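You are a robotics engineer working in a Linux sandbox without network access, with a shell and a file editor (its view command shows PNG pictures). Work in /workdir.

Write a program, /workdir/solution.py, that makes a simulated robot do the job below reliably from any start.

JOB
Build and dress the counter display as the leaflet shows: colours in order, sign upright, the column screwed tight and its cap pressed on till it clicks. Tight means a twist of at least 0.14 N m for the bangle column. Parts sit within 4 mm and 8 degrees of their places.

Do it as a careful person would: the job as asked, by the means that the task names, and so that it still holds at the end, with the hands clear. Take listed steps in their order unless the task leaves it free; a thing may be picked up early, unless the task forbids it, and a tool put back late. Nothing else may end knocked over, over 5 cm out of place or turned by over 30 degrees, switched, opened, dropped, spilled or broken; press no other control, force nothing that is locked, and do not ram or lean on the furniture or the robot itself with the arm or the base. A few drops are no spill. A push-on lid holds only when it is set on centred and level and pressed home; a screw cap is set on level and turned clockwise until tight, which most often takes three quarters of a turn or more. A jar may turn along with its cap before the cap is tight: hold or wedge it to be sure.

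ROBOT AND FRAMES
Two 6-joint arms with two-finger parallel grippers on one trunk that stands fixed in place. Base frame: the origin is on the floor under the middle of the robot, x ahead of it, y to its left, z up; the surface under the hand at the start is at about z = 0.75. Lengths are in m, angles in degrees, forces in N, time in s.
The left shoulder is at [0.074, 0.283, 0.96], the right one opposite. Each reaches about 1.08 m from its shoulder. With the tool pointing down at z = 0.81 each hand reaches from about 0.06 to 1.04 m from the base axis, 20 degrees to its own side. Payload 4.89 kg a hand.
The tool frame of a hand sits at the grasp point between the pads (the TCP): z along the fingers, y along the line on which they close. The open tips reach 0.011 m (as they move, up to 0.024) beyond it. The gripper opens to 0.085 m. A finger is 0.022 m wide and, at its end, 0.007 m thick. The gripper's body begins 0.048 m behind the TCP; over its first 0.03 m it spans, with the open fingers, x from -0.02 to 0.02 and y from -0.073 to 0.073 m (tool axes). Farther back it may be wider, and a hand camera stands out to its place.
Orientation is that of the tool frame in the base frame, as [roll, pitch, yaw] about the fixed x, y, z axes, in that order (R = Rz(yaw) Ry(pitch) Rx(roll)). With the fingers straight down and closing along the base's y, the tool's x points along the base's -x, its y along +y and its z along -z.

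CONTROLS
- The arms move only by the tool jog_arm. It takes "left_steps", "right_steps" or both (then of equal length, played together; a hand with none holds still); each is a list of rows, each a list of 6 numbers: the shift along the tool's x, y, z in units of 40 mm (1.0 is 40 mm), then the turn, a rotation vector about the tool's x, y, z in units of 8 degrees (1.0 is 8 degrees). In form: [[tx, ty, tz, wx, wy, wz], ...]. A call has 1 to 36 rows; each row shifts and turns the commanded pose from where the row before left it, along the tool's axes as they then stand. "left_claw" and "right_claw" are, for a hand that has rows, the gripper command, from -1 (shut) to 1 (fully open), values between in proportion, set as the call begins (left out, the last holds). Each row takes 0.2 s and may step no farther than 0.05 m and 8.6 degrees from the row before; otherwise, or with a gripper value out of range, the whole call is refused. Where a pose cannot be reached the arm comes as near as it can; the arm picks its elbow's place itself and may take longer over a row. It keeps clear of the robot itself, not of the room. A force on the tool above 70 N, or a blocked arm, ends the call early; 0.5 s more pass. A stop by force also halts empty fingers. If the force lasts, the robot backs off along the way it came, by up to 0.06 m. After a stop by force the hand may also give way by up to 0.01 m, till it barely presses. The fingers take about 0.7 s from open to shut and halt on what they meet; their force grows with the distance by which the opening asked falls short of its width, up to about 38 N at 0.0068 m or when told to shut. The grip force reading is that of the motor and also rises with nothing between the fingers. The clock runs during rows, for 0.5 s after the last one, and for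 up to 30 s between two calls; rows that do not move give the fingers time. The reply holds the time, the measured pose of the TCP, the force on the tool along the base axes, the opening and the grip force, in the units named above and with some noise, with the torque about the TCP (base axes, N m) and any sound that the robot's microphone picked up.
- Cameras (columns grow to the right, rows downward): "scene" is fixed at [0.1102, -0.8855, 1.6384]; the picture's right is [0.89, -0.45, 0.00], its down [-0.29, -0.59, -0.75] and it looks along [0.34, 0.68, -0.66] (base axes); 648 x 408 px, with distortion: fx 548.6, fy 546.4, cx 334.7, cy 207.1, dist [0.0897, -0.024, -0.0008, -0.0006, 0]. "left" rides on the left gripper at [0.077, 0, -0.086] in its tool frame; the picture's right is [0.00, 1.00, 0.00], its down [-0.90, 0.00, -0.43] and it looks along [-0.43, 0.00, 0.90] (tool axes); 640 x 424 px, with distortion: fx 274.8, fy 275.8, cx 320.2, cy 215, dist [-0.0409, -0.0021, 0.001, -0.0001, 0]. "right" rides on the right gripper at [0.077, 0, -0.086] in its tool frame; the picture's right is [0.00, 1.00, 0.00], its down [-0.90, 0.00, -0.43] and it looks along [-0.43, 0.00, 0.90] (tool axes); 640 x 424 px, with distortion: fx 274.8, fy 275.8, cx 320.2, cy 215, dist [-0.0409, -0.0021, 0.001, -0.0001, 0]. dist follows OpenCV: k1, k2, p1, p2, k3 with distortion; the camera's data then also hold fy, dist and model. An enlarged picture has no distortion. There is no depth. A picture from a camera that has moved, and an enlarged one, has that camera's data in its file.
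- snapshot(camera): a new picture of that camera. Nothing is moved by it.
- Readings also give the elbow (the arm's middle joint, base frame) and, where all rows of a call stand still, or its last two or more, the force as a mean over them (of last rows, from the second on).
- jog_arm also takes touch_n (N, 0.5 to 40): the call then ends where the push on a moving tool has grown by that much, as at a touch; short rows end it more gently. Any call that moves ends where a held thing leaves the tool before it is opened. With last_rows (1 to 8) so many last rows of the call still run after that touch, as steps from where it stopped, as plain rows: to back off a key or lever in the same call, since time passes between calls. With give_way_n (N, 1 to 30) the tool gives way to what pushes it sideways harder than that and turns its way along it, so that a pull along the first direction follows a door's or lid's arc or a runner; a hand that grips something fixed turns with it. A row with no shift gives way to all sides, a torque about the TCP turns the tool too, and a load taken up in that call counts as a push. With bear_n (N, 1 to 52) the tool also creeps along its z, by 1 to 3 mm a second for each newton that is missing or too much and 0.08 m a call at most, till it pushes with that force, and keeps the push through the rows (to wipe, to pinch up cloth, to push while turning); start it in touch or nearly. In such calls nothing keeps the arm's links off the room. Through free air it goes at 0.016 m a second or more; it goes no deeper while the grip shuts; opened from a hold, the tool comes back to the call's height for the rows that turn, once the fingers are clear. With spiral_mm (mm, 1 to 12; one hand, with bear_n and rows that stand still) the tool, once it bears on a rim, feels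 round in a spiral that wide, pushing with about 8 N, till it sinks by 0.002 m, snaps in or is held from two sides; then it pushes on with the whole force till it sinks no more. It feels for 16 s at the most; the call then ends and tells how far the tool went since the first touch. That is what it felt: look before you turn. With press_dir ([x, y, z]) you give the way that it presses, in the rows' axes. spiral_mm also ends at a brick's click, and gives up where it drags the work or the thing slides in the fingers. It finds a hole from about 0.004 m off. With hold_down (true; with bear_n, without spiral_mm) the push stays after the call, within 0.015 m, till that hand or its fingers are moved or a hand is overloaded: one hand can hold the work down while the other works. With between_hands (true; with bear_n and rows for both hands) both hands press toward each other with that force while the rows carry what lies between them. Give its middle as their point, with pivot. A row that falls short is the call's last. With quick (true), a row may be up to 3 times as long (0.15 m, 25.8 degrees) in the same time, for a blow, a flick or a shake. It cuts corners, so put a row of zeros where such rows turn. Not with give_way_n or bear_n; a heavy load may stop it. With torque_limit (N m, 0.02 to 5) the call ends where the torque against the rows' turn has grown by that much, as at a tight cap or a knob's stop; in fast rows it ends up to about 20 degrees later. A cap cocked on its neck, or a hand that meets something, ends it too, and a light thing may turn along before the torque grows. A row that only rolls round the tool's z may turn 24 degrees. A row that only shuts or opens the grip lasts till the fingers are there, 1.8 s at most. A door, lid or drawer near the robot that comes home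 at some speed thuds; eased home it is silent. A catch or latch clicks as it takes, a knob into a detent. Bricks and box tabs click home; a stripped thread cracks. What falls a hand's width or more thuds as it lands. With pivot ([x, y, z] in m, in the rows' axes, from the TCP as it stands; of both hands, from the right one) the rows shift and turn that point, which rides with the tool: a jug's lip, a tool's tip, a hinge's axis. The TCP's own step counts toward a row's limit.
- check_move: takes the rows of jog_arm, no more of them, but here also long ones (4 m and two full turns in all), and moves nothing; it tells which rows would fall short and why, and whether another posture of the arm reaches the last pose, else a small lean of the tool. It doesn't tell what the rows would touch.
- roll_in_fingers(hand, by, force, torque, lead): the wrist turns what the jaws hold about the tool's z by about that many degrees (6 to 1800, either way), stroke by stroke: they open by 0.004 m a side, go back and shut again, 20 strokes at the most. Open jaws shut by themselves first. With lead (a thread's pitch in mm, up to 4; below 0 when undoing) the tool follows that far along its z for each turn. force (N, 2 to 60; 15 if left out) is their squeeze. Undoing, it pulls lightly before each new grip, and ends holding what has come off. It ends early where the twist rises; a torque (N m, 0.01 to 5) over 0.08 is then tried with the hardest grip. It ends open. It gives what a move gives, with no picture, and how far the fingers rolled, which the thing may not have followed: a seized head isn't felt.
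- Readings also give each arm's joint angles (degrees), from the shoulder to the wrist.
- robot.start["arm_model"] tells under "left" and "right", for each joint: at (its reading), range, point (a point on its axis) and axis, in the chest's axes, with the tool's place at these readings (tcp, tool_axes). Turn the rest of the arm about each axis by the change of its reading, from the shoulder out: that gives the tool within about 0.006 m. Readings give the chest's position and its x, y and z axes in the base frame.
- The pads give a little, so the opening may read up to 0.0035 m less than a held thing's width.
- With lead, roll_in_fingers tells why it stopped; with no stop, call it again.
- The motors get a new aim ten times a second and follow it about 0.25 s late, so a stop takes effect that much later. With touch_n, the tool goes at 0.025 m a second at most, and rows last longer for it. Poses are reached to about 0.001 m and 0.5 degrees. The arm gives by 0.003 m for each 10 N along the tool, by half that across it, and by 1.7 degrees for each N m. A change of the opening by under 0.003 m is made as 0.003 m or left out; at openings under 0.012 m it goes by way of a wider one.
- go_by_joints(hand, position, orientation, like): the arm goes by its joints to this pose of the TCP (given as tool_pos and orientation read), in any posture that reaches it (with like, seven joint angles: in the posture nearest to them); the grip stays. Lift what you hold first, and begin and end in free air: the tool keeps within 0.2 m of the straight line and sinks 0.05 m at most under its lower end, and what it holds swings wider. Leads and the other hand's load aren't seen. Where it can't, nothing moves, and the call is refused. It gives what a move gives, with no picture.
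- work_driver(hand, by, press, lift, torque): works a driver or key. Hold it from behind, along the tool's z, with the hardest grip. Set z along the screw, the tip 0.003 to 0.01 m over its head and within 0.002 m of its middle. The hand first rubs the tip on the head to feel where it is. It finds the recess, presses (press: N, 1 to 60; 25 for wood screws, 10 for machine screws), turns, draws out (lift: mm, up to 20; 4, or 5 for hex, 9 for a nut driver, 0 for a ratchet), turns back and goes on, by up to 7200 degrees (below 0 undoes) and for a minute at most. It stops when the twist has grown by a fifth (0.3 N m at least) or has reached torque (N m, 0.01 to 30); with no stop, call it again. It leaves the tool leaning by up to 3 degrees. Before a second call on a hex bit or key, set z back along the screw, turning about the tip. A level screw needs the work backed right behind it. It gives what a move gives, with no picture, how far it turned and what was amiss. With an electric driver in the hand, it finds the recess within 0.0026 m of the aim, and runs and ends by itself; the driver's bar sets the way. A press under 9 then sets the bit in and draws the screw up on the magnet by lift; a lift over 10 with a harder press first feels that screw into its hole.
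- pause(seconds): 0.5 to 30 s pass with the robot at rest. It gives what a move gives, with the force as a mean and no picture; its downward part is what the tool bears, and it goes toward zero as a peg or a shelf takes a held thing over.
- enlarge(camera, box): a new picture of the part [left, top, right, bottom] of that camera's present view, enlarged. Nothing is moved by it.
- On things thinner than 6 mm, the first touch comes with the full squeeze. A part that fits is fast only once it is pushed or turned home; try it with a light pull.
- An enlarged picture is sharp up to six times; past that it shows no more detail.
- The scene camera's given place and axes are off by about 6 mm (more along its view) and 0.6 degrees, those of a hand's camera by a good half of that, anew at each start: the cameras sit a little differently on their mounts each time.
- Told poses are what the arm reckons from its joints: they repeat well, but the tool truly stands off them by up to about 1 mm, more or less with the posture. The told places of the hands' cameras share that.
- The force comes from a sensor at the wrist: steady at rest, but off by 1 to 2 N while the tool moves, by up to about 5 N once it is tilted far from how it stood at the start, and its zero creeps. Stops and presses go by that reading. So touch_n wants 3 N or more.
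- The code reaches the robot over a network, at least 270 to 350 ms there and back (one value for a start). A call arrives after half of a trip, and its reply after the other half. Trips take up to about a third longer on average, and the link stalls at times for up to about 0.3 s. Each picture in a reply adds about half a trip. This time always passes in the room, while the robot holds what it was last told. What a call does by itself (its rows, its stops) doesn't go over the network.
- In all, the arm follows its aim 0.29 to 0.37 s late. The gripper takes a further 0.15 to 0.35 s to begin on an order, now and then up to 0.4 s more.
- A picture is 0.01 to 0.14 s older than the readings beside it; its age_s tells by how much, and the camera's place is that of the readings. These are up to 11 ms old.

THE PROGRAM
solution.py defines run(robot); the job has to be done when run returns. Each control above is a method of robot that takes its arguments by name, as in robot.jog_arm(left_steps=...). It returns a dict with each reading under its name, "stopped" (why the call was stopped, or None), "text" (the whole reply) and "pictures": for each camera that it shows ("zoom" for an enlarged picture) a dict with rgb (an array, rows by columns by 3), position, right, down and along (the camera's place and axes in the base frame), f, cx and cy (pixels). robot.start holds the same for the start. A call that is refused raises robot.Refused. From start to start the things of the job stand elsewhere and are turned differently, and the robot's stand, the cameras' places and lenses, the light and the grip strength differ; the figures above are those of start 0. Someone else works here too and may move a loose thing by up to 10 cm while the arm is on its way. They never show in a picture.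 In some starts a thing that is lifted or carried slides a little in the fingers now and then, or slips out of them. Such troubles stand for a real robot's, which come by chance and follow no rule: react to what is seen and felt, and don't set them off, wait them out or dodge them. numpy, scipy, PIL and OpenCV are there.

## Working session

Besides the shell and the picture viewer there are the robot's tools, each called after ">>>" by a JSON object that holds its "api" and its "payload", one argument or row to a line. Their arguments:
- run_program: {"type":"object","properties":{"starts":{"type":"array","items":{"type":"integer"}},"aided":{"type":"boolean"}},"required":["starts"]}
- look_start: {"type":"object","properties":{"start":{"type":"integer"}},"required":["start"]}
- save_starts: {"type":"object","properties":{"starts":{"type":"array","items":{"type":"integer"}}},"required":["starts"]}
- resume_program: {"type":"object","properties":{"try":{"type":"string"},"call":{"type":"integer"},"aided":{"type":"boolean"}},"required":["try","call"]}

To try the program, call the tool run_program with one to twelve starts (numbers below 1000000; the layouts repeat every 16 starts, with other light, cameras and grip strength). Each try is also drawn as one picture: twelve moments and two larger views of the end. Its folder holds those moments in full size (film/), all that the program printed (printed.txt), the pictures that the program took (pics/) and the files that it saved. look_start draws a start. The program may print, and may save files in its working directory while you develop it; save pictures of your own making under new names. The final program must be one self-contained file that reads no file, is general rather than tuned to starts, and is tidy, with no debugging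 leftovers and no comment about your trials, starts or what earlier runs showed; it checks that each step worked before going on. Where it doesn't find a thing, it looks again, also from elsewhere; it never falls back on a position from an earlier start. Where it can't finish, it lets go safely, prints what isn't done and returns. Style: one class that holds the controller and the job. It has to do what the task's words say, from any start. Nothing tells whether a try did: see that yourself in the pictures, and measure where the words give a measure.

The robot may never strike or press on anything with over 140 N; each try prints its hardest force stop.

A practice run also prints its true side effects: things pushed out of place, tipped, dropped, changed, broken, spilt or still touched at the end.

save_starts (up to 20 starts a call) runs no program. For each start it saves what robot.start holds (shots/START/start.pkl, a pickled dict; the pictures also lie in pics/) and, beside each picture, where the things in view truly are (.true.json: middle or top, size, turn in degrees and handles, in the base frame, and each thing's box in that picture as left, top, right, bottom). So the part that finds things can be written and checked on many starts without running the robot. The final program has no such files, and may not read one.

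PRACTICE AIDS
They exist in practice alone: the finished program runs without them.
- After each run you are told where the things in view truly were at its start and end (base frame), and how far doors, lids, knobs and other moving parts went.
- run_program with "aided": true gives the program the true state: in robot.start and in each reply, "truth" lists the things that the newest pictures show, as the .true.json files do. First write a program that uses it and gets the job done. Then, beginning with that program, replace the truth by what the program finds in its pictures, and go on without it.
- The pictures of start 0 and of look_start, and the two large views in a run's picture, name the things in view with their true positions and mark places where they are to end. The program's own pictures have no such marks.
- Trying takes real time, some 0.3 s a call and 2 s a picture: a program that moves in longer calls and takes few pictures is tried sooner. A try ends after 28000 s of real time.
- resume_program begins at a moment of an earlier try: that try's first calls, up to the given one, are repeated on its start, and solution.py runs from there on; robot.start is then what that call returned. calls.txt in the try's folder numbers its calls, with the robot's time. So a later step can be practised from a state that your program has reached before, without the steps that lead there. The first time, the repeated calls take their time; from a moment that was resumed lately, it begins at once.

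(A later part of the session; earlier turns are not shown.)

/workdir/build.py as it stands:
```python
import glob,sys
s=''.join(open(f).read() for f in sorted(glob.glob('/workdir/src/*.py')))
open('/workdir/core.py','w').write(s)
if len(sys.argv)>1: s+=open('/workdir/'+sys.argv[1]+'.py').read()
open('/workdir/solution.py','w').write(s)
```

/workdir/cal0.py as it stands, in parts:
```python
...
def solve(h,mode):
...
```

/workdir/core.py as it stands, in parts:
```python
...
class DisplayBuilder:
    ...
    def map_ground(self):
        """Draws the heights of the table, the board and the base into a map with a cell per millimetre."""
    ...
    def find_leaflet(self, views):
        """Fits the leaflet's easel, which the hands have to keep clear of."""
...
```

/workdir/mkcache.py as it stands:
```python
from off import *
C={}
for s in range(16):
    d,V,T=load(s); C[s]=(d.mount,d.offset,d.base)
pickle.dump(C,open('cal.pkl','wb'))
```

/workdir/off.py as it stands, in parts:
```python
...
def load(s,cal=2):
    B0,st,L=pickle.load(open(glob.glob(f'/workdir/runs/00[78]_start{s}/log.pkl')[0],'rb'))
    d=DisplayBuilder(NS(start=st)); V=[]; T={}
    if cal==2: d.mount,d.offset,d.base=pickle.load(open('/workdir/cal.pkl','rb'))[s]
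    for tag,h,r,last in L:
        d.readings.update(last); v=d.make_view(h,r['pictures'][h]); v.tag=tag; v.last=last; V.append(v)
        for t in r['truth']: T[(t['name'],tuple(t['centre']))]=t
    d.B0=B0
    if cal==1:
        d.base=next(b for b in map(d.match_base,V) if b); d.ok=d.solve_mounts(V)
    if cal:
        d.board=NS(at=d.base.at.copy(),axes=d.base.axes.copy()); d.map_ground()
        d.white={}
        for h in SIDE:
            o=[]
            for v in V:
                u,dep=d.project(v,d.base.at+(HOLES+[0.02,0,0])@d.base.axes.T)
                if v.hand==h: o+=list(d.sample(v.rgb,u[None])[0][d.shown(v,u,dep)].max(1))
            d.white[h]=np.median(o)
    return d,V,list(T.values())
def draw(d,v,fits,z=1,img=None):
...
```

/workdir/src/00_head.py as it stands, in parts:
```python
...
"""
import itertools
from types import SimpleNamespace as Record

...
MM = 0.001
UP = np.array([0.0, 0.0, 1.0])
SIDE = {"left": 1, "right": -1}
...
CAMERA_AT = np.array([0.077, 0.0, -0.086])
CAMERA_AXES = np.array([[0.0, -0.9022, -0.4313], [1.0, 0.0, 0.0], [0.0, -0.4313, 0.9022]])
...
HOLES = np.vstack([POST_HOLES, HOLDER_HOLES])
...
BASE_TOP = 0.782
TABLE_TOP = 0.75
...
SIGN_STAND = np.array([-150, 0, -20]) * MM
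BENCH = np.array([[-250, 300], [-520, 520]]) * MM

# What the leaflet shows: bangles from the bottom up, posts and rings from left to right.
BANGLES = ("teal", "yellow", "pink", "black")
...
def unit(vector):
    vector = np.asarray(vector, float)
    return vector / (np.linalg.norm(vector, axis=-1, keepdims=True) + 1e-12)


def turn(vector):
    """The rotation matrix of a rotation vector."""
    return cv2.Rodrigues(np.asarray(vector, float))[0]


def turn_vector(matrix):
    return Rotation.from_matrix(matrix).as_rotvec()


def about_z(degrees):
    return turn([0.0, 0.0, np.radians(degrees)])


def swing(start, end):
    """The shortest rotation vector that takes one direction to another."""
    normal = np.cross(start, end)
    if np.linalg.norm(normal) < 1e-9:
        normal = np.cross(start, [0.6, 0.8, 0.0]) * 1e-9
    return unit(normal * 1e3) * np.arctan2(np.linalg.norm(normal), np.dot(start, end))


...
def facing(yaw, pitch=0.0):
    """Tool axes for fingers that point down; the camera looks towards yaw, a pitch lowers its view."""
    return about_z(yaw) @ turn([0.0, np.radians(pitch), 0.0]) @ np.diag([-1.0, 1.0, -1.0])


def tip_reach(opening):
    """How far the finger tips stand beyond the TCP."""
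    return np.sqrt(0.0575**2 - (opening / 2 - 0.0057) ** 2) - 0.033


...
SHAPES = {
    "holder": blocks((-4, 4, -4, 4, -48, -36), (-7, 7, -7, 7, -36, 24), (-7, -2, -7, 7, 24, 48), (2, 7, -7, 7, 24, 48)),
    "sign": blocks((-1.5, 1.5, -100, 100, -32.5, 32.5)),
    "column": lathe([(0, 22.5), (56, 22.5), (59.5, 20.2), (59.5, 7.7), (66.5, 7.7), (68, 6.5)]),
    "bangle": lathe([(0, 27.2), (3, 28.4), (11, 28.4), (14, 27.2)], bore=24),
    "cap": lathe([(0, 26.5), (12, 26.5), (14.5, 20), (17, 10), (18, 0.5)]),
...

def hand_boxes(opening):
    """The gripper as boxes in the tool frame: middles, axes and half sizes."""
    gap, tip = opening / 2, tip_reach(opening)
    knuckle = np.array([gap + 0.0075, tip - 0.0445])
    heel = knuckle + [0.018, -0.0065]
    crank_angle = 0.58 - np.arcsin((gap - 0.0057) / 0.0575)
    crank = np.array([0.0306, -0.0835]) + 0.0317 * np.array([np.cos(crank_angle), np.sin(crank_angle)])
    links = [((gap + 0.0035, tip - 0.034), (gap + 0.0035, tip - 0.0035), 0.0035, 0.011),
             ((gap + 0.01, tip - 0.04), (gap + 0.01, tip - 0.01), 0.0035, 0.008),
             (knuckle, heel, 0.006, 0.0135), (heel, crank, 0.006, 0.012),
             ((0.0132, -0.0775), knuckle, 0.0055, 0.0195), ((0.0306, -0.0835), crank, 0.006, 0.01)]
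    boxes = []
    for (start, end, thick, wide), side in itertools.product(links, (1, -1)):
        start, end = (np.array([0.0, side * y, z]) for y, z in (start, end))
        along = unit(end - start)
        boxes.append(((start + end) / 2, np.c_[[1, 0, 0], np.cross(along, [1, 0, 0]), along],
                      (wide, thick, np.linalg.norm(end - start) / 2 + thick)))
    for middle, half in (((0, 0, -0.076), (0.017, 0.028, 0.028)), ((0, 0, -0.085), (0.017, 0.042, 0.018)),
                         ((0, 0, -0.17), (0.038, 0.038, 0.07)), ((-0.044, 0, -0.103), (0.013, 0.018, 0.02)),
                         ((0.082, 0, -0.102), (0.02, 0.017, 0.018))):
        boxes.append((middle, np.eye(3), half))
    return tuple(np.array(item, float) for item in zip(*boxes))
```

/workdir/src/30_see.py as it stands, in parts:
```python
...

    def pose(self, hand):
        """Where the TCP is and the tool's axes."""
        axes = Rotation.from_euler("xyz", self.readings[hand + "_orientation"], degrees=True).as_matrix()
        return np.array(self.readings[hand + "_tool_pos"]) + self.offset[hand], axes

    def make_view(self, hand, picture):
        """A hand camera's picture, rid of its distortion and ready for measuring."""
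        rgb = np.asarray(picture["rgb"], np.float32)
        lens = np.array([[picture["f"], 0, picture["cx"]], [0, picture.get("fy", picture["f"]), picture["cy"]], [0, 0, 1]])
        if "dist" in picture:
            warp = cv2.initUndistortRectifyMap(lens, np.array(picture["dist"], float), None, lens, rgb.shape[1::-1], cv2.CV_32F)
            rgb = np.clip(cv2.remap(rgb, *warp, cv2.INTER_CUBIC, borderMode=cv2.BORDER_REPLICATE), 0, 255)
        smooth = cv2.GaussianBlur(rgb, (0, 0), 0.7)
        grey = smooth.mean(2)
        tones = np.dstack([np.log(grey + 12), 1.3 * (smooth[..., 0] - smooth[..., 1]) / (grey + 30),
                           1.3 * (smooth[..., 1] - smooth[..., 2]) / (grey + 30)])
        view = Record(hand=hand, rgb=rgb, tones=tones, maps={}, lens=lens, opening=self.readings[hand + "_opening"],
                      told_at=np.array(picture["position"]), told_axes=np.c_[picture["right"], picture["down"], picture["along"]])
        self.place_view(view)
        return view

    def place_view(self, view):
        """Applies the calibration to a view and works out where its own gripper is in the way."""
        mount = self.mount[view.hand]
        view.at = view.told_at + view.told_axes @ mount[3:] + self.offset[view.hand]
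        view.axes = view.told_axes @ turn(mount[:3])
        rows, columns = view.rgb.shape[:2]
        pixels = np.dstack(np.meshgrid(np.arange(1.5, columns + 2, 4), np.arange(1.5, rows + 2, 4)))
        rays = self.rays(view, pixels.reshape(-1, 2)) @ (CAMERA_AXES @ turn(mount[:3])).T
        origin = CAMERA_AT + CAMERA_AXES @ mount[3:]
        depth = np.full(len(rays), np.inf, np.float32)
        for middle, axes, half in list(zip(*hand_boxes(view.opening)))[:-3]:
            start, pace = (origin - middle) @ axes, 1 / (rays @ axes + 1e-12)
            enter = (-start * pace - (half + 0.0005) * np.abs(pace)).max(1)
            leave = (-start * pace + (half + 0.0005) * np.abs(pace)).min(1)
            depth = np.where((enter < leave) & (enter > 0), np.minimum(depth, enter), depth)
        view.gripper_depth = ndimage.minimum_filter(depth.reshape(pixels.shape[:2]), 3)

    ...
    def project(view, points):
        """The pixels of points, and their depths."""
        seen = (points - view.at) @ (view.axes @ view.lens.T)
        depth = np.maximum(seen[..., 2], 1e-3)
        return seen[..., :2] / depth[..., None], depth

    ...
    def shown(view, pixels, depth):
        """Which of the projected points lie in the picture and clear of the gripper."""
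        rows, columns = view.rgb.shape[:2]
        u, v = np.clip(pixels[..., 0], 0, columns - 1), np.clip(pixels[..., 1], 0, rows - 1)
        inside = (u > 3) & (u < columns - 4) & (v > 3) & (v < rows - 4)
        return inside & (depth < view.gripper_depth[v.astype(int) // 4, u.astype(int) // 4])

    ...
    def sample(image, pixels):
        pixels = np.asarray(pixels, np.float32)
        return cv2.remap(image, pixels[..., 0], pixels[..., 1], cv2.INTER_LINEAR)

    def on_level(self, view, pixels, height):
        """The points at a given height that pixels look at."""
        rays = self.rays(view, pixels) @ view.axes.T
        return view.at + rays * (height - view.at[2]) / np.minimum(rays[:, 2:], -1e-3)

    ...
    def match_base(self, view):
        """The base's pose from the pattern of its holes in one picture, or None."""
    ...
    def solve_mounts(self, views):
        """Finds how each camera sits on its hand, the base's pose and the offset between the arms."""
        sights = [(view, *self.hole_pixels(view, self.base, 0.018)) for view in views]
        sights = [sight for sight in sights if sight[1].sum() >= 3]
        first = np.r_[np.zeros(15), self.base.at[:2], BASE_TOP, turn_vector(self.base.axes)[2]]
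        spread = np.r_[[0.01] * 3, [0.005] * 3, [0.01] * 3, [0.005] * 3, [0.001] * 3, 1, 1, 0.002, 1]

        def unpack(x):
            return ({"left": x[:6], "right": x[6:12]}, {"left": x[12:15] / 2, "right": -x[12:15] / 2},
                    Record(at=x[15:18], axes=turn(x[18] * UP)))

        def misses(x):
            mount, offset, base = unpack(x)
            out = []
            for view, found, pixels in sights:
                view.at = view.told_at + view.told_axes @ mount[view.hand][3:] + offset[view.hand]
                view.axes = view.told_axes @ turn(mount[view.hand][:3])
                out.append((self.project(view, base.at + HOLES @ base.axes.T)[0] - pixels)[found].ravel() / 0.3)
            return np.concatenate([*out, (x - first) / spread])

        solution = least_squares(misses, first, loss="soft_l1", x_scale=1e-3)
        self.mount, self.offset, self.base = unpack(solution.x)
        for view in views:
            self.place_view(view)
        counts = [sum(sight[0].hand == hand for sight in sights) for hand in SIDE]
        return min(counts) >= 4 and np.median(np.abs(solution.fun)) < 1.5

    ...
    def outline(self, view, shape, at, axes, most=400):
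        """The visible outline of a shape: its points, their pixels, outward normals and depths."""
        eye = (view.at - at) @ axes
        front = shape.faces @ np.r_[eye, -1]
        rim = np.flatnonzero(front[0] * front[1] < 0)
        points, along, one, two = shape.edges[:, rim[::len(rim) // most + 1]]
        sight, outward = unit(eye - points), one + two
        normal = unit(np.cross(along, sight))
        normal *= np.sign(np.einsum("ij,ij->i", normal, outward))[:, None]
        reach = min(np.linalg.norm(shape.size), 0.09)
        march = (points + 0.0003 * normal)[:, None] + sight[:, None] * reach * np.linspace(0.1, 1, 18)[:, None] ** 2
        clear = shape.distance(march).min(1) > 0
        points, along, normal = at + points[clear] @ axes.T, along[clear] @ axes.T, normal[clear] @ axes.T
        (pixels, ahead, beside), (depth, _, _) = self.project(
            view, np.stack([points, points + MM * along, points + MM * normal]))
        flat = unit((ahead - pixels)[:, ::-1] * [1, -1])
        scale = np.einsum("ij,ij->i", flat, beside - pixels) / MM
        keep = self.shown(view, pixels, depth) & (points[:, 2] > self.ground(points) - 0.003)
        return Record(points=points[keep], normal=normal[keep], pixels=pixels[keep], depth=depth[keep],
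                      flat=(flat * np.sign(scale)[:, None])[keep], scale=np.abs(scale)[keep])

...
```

View /workdir/v/a.png

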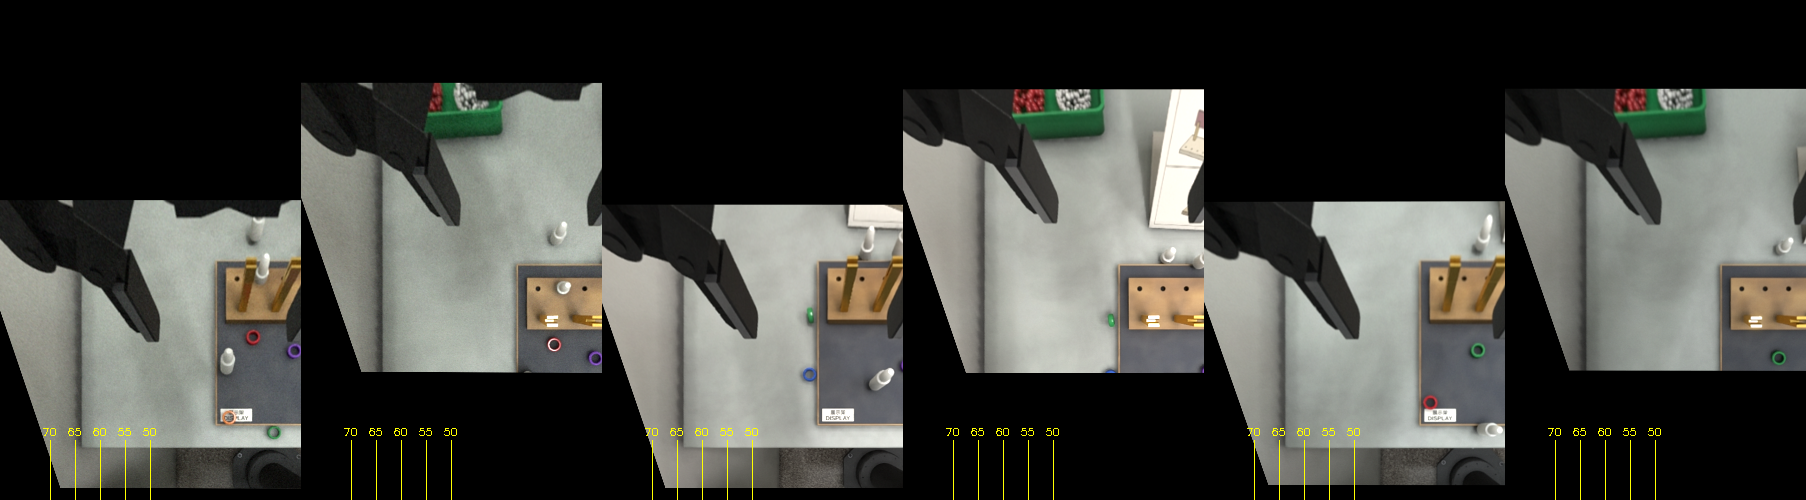

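```bash
cd /workdir && python3 - <<'E'
s=open('src/00_head.py').read()
s=s.replace("import itertools\n","import functools\nimport itertools\n")
s=s.replace("    return Rotation.from_matrix(matrix).as_rotvec()\n","    return Rotation.from_matrix(matrix, assume_valid=True).as_rotvec()\n") if False else s
s=s.replace('''def tip_reach(opening):''','''def posed(at, axes):
    return Record(at=np.array(at, float), axes=axes)


def shifted(pose, vector):
    return posed(pose.at + vector, pose.axes)


def outward(frame, points):
    """Points given in a frame, as they lie outside it."""
    return frame.at + points @ frame.axes.T


def inward(frame, points):
    """Points given outside a frame, as they lie in it."""
    return (points - frame.at) @ frame.axes


def compose(frame, pose):
    return posed(outward(frame, pose.at), frame.axes @ pose.axes)


def inverse(pose):
    return posed(inward(pose, np.zeros(3)), pose.axes.T)


def apart(one, other):
    """The distance and the angle between two poses."""
    return np.linalg.norm(one.at - other.at), np.degrees(np.linalg.norm(turn_vector(one.axes.T @ other.axes)))


def glide(start, end, step, degrees=8.0, long_way=False):
    """Evenly spaced poses on a straight way; the roll about the tool's z may go the long way round."""
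    lean = swing(start.axes[:, 2], end.axes[:, 2])
    rest = (turn(lean) @ start.axes).T @ end.axes
    roll = np.degrees(np.arctan2(rest[1, 0], rest[0, 0]))
    roll -= long_way * np.copysign(360, roll)
    rows = max(np.linalg.norm(end.at - start.at) / step, np.hypot(np.degrees(np.linalg.norm(lean)), roll) / degrees)
    shares = np.linspace(0, 1, int(rows) + 2)[1:]
    return [posed(start.at + t * (end.at - start.at), turn(t * lean) @ start.axes @ about_z(t * roll)) for t in shares]


def tip_reach(opening):''')
s=s.replace('''    return tuple(np.array(item, float) for item in zip(*boxes))
''','''    return tuple(np.array(item, float) for item in zip(*boxes))


@functools.cache
def hand_skin(millimetres):
    """Points all over the gripper at an opening, in the tool frame."""
    middles, axes, halves = hand_boxes(millimetres * MM)
    skin = []
    for middle, turned, half in zip(middles, axes, halves):
        spacing = 0.007 if middle[2] > -0.05 else 0.012
        grid = np.stack(np.meshgrid(*(np.linspace(-h, h, int(2 * h / spacing) + 2) for h in half)), -1).reshape(-1, 3)
        skin.append(middle + grid[np.isclose(np.abs(grid), half).any(1)] @ turned.T)
    skin = np.vstack(skin)
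    inside = (np.abs(np.einsum("pbi,bij->pbj", skin[:, None] - middles, axes)) < halves - 0.0005).all(2).any(1)
    return skin[~inside]
''')
s=s.replace("BENCH = np.array([[-250, 300], [-520, 520]]) * MM\n","BENCH = np.array([[-250, 300], [-520, 520]]) * MM\nWALLS = np.array([540, 635]) * MM\n")
s=s.replace('''def hand_boxes(opening):''','''# How each kind is gripped: the stretch of its axis that the pads may take (mm from its middle), how much
# of that they should cover, and how far the hand may lean off that axis when the part is set in its place.
GRIPS = {
    "holder": (-36, 48, 36, 60), "sign": (-32, 32, 30, 0), "column": (-34, 22, 20, 0), "cap": (-9, 3, 9, 0),
    "bangle": (-5, 5, 9, 0), "ring": (-4, 4, 7, 30),
    "short post": (-14, -1, 11, 60), "medium post": (-21, 6, 20, 60), "tall post": (-28, 13, 28, 60),
}


def hand_boxes(opening):''')
open('src/00_head.py','w').write(s)

s=open('src/30_see.py').read()
a=s.index('    def pose(self'); b=s.index('    def make_view')
s=s[:a]+'''    def look(self, hand, at=None, size=0.0):
        """A new picture; given a point, it is enlarged to a field of that size about it."""
        if at is None:
            return self.make_view(hand, self.robot.snapshot(camera=hand)["pictures"][hand])
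        whole = self.robot.start["pictures"][hand]
        frame, camera = np.array(whole["rgb"].shape[1::-1]), self.camera(hand, self.pose(hand))
        x, y, depth = inward(camera, at)
        half = frame / 2 * np.clip(size * whole["f"] / depth / frame[1], 0.2, 1.0)
        middle = np.clip(np.array([x, y]) / depth * whole["f"] + [whole["cx"], whole["cy"]], half, frame - half)
        box = np.r_[middle - half, middle + half].round().astype(int).tolist()
        return self.make_view(hand, self.robot.enlarge(camera=hand, box=box)["pictures"]["zoom"])

    def camera(self, hand, tool):
        """The pose of a hand's camera for a pose of the tool."""
        mount = self.mount[hand]
        return compose(tool, posed(CAMERA_AT + CAMERA_AXES @ mount[3:], CAMERA_AXES @ turn(mount[:3])))

'''+s[b:]
s=s.replace('''                      told_at=np.array(picture["position"]), told_axes=np.c_[picture["right"], picture["down"], picture["along"]])''','''                      told=shifted(self.pose(hand), -self.offset[hand]))''')
s=s.replace('''        mount = self.mount[view.hand]
        view.at = view.told_at + view.told_axes @ mount[3:] + self.offset[view.hand]
        view.axes = view.told_axes @ turn(mount[:3])
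''','''        vars(view).update(vars(self.camera(view.hand, shifted(view.told, self.offset[view.hand]))))
        mount = self.camera(view.hand, posed(np.zeros(3), np.eye(3)))
''')
s=s.replace('''@ (CAMERA_AXES @ turn(mount[:3])).T
        origin = CAMERA_AT + CAMERA_AXES @ mount[3:]
''','''@ mount.axes.T
''').replace("(origin - middle) @ axes","(mount.at - middle) @ axes")
a=s.index('        def unpack(x)'); b=s.index('        counts = [')
s=s[:a]+'''        def misses(x):
            self.mount, self.offset = {"left": x[:6], "right": x[6:12]}, {"left": x[12:15] / 2, "right": -x[12:15] / 2}
            self.base, out = posed(x[15:18], turn(x[18] * UP)), []
            for view, found, pixels in sights:
                vars(view).update(vars(self.camera(view.hand, shifted(view.told, self.offset[view.hand]))))
                out.append((self.project(view, outward(self.base, HOLES))[0] - pixels)[found].ravel() / 0.3)
            return np.concatenate([*out, (x - first) / spread])

        left = misses(least_squares(misses, first, loss="soft_l1", x_scale=1e-3).x)
        for view in views:
            self.place_view(view)
'''+s[b:]
s=s.replace("np.median(np.abs(solution.fun))","np.median(np.abs(left))")
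s=s.replace("sight, outward = unit(eye - points), one + two","sight, out = unit(eye - points), one + two").replace('''np.einsum("ij,ij->i", normal, outward)''','''np.einsum("ij,ij->i", normal, out)''')
s+='''
    def measure_white(self, views):
        """How bright each camera shows the base's top."""
        for hand in SIDE:
            levels = []
            for view in (view for view in views if view.hand == hand):
                pixels, depth = self.project(view, outward(self.base, HOLES + [0.02, 0, 0]))
                levels += list(self.sample(view.rgb, [pixels])[0, self.shown(view, pixels, depth)].max(1))
            self.white[hand] = np.median(levels)
'''
open('src/30_see.py','w').write(s)
E
cat > src/10_class.py <<'E'
class DisplayBuilder:
    """The controller and the job."""

    def __init__(self, robot):
        self.robot = robot
        self.readings = dict(robot.start)
        self.arms = {hand: {key: np.array(value) for key, value in robot.start["arm_model"][hand].items()} for hand in SIDE}
        self.chest = posed(robot.start["chest position"], np.array(robot.start["chest axes"]).T)
        self.mount = {hand: np.zeros(6) for hand in SIDE}
        self.offset = {hand: np.zeros(3) for hand in SIDE}
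        self.white = {}
        self.aim = {hand: self.pose(hand) for hand in SIDE}
        self.active = None
        self.base = self.board = self.leaflet = None
        self.parts = []
        self.held = None

E
cat > src/20_move.py <<'E'
    # ------------------------------------------------------------------ the arms

    def pose(self, hand):
        """Where the TCP is and the tool's axes."""
        axes = Rotation.from_euler("xyz", self.readings[hand + "_orientation"], degrees=True).as_matrix()
        return posed(np.array(self.readings[hand + "_tool_pos"]) + self.offset[hand], axes)

    def opening(self, hand):
        return self.readings[hand + "_opening"]

    def kinematics(self, hand, joints):
        """The tool's pose at these joint angles, and the direction of each joint's axis with a point on it."""
        arm, frame = self.arms[hand], self.chest
        axes, points = np.empty((2, len(joints), 3))
        for k, (axis, point, change) in enumerate(zip(arm["axis"], arm["point"], np.radians(joints - arm["at"]))):
            axes[k], points[k] = frame.axes @ axis, outward(frame, point)
            turned = frame.axes @ turn(axis * change)
            frame = posed(points[k] - turned @ point, turned)
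        return compose(frame, posed(arm["tcp"], arm["tool_axes"].T)), axes, points

    def joints_for(self, hand, goal, joints):
        """The joint angles near the given ones that reach a pose, with points on the arm; None if there are none."""
        for _ in range(25):
            tool, axes, points = self.kinematics(hand, joints)
            miss = np.r_[goal.at - tool.at, cv2.Rodrigues(goal.axes @ tool.axes.T)[0].ravel()]
            if np.linalg.norm(miss) < 0.001:
                return joints, np.vstack([points[4:], np.linspace(points[3], points[4], 5)[:-1]])
            jacobian = np.hstack([np.cross(axes, tool.at - points), axes]).T
            step = np.degrees(jacobian.T @ np.linalg.solve(jacobian @ jacobian.T + 1e-4 * np.eye(6), miss))
            joints = joints + step * min(1, 25 / np.abs(step).max())
        return None, None

    def posture_is_easy(self, hand, joints):
        """Whether the joints keep off their stops, with the elbow bent and the wrist not folded."""
        low, high = self.arms[hand]["range"].T
        return np.all(np.abs(joints - (low + high) / 2) <= np.maximum((high - low) / 2 - 5, 0.1)) and (
            joints[3] > 14 and 20 < joints[5] < 160)

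    def reaches(self, hand, poses, joints=None):
        """Whether the arm can follow these poses with room to spare, from the given joint angles or from anywhere."""
        free, links = joints is None, []
        joints = self.arms[hand]["at"] if free else joints
        for pose in poses:
            joints, points = self.joints_for(hand, pose, joints)
            if joints is not None and free and not links:
                joints = np.r_[joints[:-1], (joints[-1] + 180) % 360 - 180]
            if joints is None or not self.posture_is_easy(hand, joints):
                return False
            links.append(points)
        return min(self.room(np.vstack(links), reach=0.08)) > 0.068

    def room(self, points, skip=None, reach=0.03):
        """How far points keep from the ground, and from everything else; beyond the reach it is not worked out."""
        floor, room = points[:, 2].min() - TABLE_TOP, reach
        if self.board is None:
            return floor, room
        room = min(room, (WALLS - inward(self.board, points)[:, :2].max(0)).min())
        low = points[points[:, 2] < BASE_TOP + 0.012 + reach]
        for thing, name in ((self.board, "board"), (self.base, "base")):
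            floor = SHAPES[name].distance(inward(thing, low)).min(initial=floor)
        middle, half = (points.max(0) + points.min(0)) / 2, np.ptp(points, axis=0) / 2
        for thing in self.parts + [self.leaflet] * (self.leaflet is not None):
            extent = np.abs(thing.axes) @ thing.shape.size / 2 + reach
            if thing is not skip and np.all(np.abs(thing.at - middle) < half + extent):
                near = points[np.all(np.abs(points - thing.at) < extent, 1)]
                room = thing.shape.distance(inward(thing, near)).min(initial=room)
        return floor, room

    def hand_points(self, poses, opening, load=None):
        """Points on the gripper, and on what it holds, in all these poses."""
        skin = hand_skin(round(min(opening, 0.085) / MM))
        if load is not None:
            skin = np.vstack([skin, outward(load, load.part.shape.skin)])
        return np.vstack([outward(pose, skin) for pose in poses])

    def drive(self, hand, poses, opening=None, **options):
        """Takes a hand through poses, one to a row, and returns the last reply."""
        rows, last = [], self.aim[hand]
        for pose in poses:
            rows.append(np.r_[inward(last, pose.at) / 0.04, np.degrees(turn_vector(last.axes.T @ pose.axes)) / 8].tolist())
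            last = pose
        grip = {} if opening is None else {hand + "_claw": float(np.clip(opening / 0.0425 - 1, -1, 1))}
        for first in range(0, len(rows), 36):
            reply = self.robot.jog_arm(**{hand + "_steps": rows[first:first + 36]}, **grip, **options)
            self.readings.update(reply)
            if reply["stopped"]:
                break
        distance, degrees = apart(last, self.pose(hand))
        self.aim[hand] = self.pose(hand) if reply["stopped"] or "bear_n" in options or distance > 0.002 or degrees > 1 else last
        return reply

    def move(self, hand, goal, step=0.02, **options):
        """Moves in a straight line and comes to rest."""
        return self.drive(hand, glide(self.aim[hand], goal, step) + [goal] * 2, **options)

    def set_fingers(self, hand, opening):
        self.drive(hand, [self.aim[hand]] * 3, opening)

    def route(self, hand, goal, opening):
        """A way to a pose that keeps clear of everything, as low as is safe, or None."""
        start, joints = self.aim[hand], np.array(self.readings[hand + "_joint angles"], float)
        load, skip = self.held, self.held and self.held.part

        def raised(pose, level):
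            return shifted(pose, UP * max(0, level - self.hand_points([pose], opening, load)[:, 2].min()))

        least = min(0.016, *self.room(self.hand_points([start, goal], opening, load), skip)) - 0.002
        levels = [0] * bool(np.linalg.norm(goal.at - start.at) < 0.06) + [0.865, 0.9, 0.93, 0.98, 1.05]
        hub = posed([0.5, 0.15 * SIDE[hand], 1.0], facing(0))
        ways = [[start, raised(start, level), raised(goal, level), goal] for level in levels]
        ways += [[start, raised(start, level), hub, raised(goal, level), goal] for level in (0.865, 0.95)]
        for corners, long_way in itertools.product(ways, (False, True)):
            legs = [(one, other, long_way and apart(one, other)[1] > 1) for one, other in itertools.pairwise(corners)]
            for choice in {tuple(long and k == chosen for k, (_, _, long) in enumerate(legs)) for chosen in (1, 2)}:
                poses, dense = [], []
                for (one, other, _), long in zip(legs, choice):
                    if long or apart(one, other) > (0.0005, 0.1):
                        poses += glide(one, other, 0.03 if load else 0.045, long_way=long) + [other]
                        dense += glide(one, other, 0.012, long_way=long)
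                if not poses or (min(self.room(self.hand_points(dense, opening, load), skip)) >= least
                                 and self.reaches(hand, poses, joints)):
                    return poses + [goal]
        return None

    def travel(self, hand, goal, opening=None):
        """Takes a hand to a pose in free air, and tells whether it got there."""
        self.take_turn(hand)
        poses = self.route(hand, goal, max(opening or 0, self.opening(hand)))
        if poses is None:
            return False
        reply = self.drive(hand, poses, opening)
        distance, degrees = apart(goal, self.pose(hand))
        if not reply["stopped"] and (0.002 < distance < 0.02 or 1 < degrees < 6):
            reply = self.move(hand, goal)
        distance, degrees = apart(goal, self.pose(hand))
        return not reply["stopped"] and distance < 0.004 and degrees < 2

    def take_turn(self, hand):
        """Parks the other arm before this one begins to work."""
        if self.active != hand:
            self.park(next(other for other in SIDE if other != hand))
            self.active = hand

    def park(self, hand):
        poses = self.route(hand, posed([0.35, 0.36 * SIDE[hand], 1.1], facing(0)), 0.085)
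        if poses is None or self.drive(hand, poses, 0.085)["stopped"]:
            raise RuntimeError(f"the {hand} arm cannot get out of the way")

E
cat > src/50_survey.py <<'E'

    # ------------------------------------------------------------------ looking about

    def viewpoint(self, hand, target, distance, yaw, slant):
        """The tool's pose for a view of a point, so many degrees off the vertical; None if the arm can't get there."""
        axes = facing(yaw, 25.5 - slant)
        pose = posed(target - axes @ (distance * CAMERA_AXES[:, 2] + CAMERA_AT), axes)
        return pose if min(self.room(self.hand_points([pose], 0.085))) > 0.018 and self.reaches(hand, [pose]) else None

    def look_from(self, hand, target, choices, size=None):
        """A view of a point from the first of the choices (distance, yaw, slant) that can be had, or None."""
        for choice in choices:
            pose = self.viewpoint(hand, target, *choice)
            if pose is not None and self.travel(hand, pose, 0.085):
                return self.look(hand) if size is None else self.look(hand, target, size)
        return None

    def find_base(self):
        """Looks for the base from high above, further and further afield."""
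        for hand, x, y in (("right", 0.52, -0.03), ("left", 0.45, 0.1), ("right", 0.66, -0.1), ("left", 0.66, 0.2),
                           ("right", 0.36, -0.2), ("left", 0.36, 0.25)):
            view = self.look_from(hand, np.array([x, y, BASE_TOP]), [(0.44, 0, 20), (0.44, 0, 5)])
            self.base = view and self.match_base(view)
            if self.base:
                self.base.at[2] = BASE_TOP
                return
        raise RuntimeError("the display's base is not to be seen")

    def calibrate(self):
        """Views the base from all sides with both hands, to learn how their cameras sit; returns the views."""
        self.find_base()
        self.board = self.base
        views = []
        for extra in (0, 20):
            for hand, side in SIDE.items():
                for distance, yaw, slant in ((0.3, 0, 45), (0.25, -75, 15), (0.27, -140, 25), (0.25, 75, 30), (0.21, 0, 15)):
                    choices = [(distance, side * yaw * share + extra, slant) for share in (1, 0.7, 0.4)]
                    views.append(self.look_from(hand, outward(self.base, np.array([0, 0.03, 0])), choices))
            views = [view for view in views if view]
            told = {hand: shifted(self.aim[hand], -self.offset[hand]) for hand in SIDE}
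            solved = self.solve_mounts(views)
            self.aim = {hand: shifted(told[hand], self.offset[hand]) for hand in SIDE}
            if solved:
                self.board = posed(self.base.at, self.base.axes)
                self.map_ground()
                self.measure_white(views)
                self.leaflet = self.find_leaflet(views)
                return views
        raise RuntimeError("the cameras could not be calibrated on the base")

    def survey(self, hands, skew=0):
        """Views of the bench, each hand taking its own half, from several sides."""
        views = []
        for hand in hands:
            for x, y, yaw, slant in ((-0.14, 0.1, 0, 12), (-0.14, 0.33, 0, 12), (0.11, 0.33, 0, 30), (0.13, 0.11, 0, 30),
                                     (0.1, 0.3, 70, 35), (-0.12, 0.32, 90, 35), (-0.16, 0.12, -90, 30),
                                     (0.11, 0.14, -90, 30), (0.08, 0.1, -160, 20), (0.05, 0.32, -150, 25)):
                target = outward(self.board, np.array([x, y * SIDE[hand], -0.01]))
                choices = [(distance, (yaw + skew + change) * SIDE[hand], tilt) for distance in (0.28, 0.33)
                           for tilt in (slant, slant / 3, slant + 15) for change in (0, 30, -30)]
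                views.append(self.look_from(hand, target, choices))
        return [view for view in views if view]
E
python3 - <<'E'
s=open('/workdir/off.py').read()
a=s.index("        d.white={}"); b=s.index("    return d,V")
s=s[:a]+"        d.measure_white(V); d.fits=[]\n"+s[b:]
open('/workdir/off.py','w').write(s)
E
cat > dev_survey.py <<'E'

import pickle,time
class Spy:
    """logs calls and pictures"""
    def __init__(s,r): s.r=r; s.start=r.start; s.Refused=r.Refused; s.log=[]; s.n=0; s.last=dict(r.start); s.truth={}
    def __getattr__(s,k):
        def f(**a):
            s.n+=1; rep=getattr(s.r,k)(**a); s.last.update({x:y for x,y in rep.items() if x!='pictures'})
            if rep.get('stopped'): print('  call',s.n,k,'stopped:',rep['stopped'])
            for t in rep.get('truth') or []: s.truth[(t['name'],tuple(t['centre']))]=t
            if rep.get('pictures'): s.log.append((k,a,list(rep['pictures'].values())[0],dict(s.last)))
            return rep
        return f
def run(robot):
    r=Spy(robot); d=DisplayBuilder(r); t=time.process_time()
    try:
        V=d.calibrate(); print('cal',len(V),r.n,round(time.process_time()-t)); 
        V+=d.survey(['right','left']); print('survey',len(V),r.n,round(time.process_time()-t),r.last['time_s'])
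        h='left'; v=d.look(h,d.on_level(V[-1],np.array([[520,330]]),0.76)[0],0.05); print({k:x for k,x in r.log[-1][2].items() if k!='rgb'},r.log[-1][1],r.log[-2][2]['along'])
    finally:
        pickle.dump((robot.start,r.log,list(r.truth.values()),(d.mount,d.offset,d.base,d.leaflet and (d.leaflet.at,d.leaflet.axes))),open('log.pkl','wb'))
E
python3 build.py dev_survey && python3 mkcache.py && python3 - <<'E'
from off import *
d,V,T=load(5); d.leaflet=d.find_leaflet(V); d.aim={h:d.pose(h) for h in SIDE}
print(len(hand_skin(85)))
t=time.time(); p=d.viewpoint('left',outward(d.board,np.array([0.05,0.32,-0.01])),0.28,-150,25); print(p,time.time()-t)
t=time.time(); print(len(d.route('left',p,0.085)),time.time()-t)
E
```

```text
1318
namespace(at=array([0.581 , 0.3416, 0.9382]), axes=array([[ 0.866 ,  0.5   ,  0.0076],
       [ 0.5   , -0.866 ,  0.0044],
       [ 0.0087,  0.    , -1.    ]])) 0.0018117427825927734
23 0.017765283584594727
```

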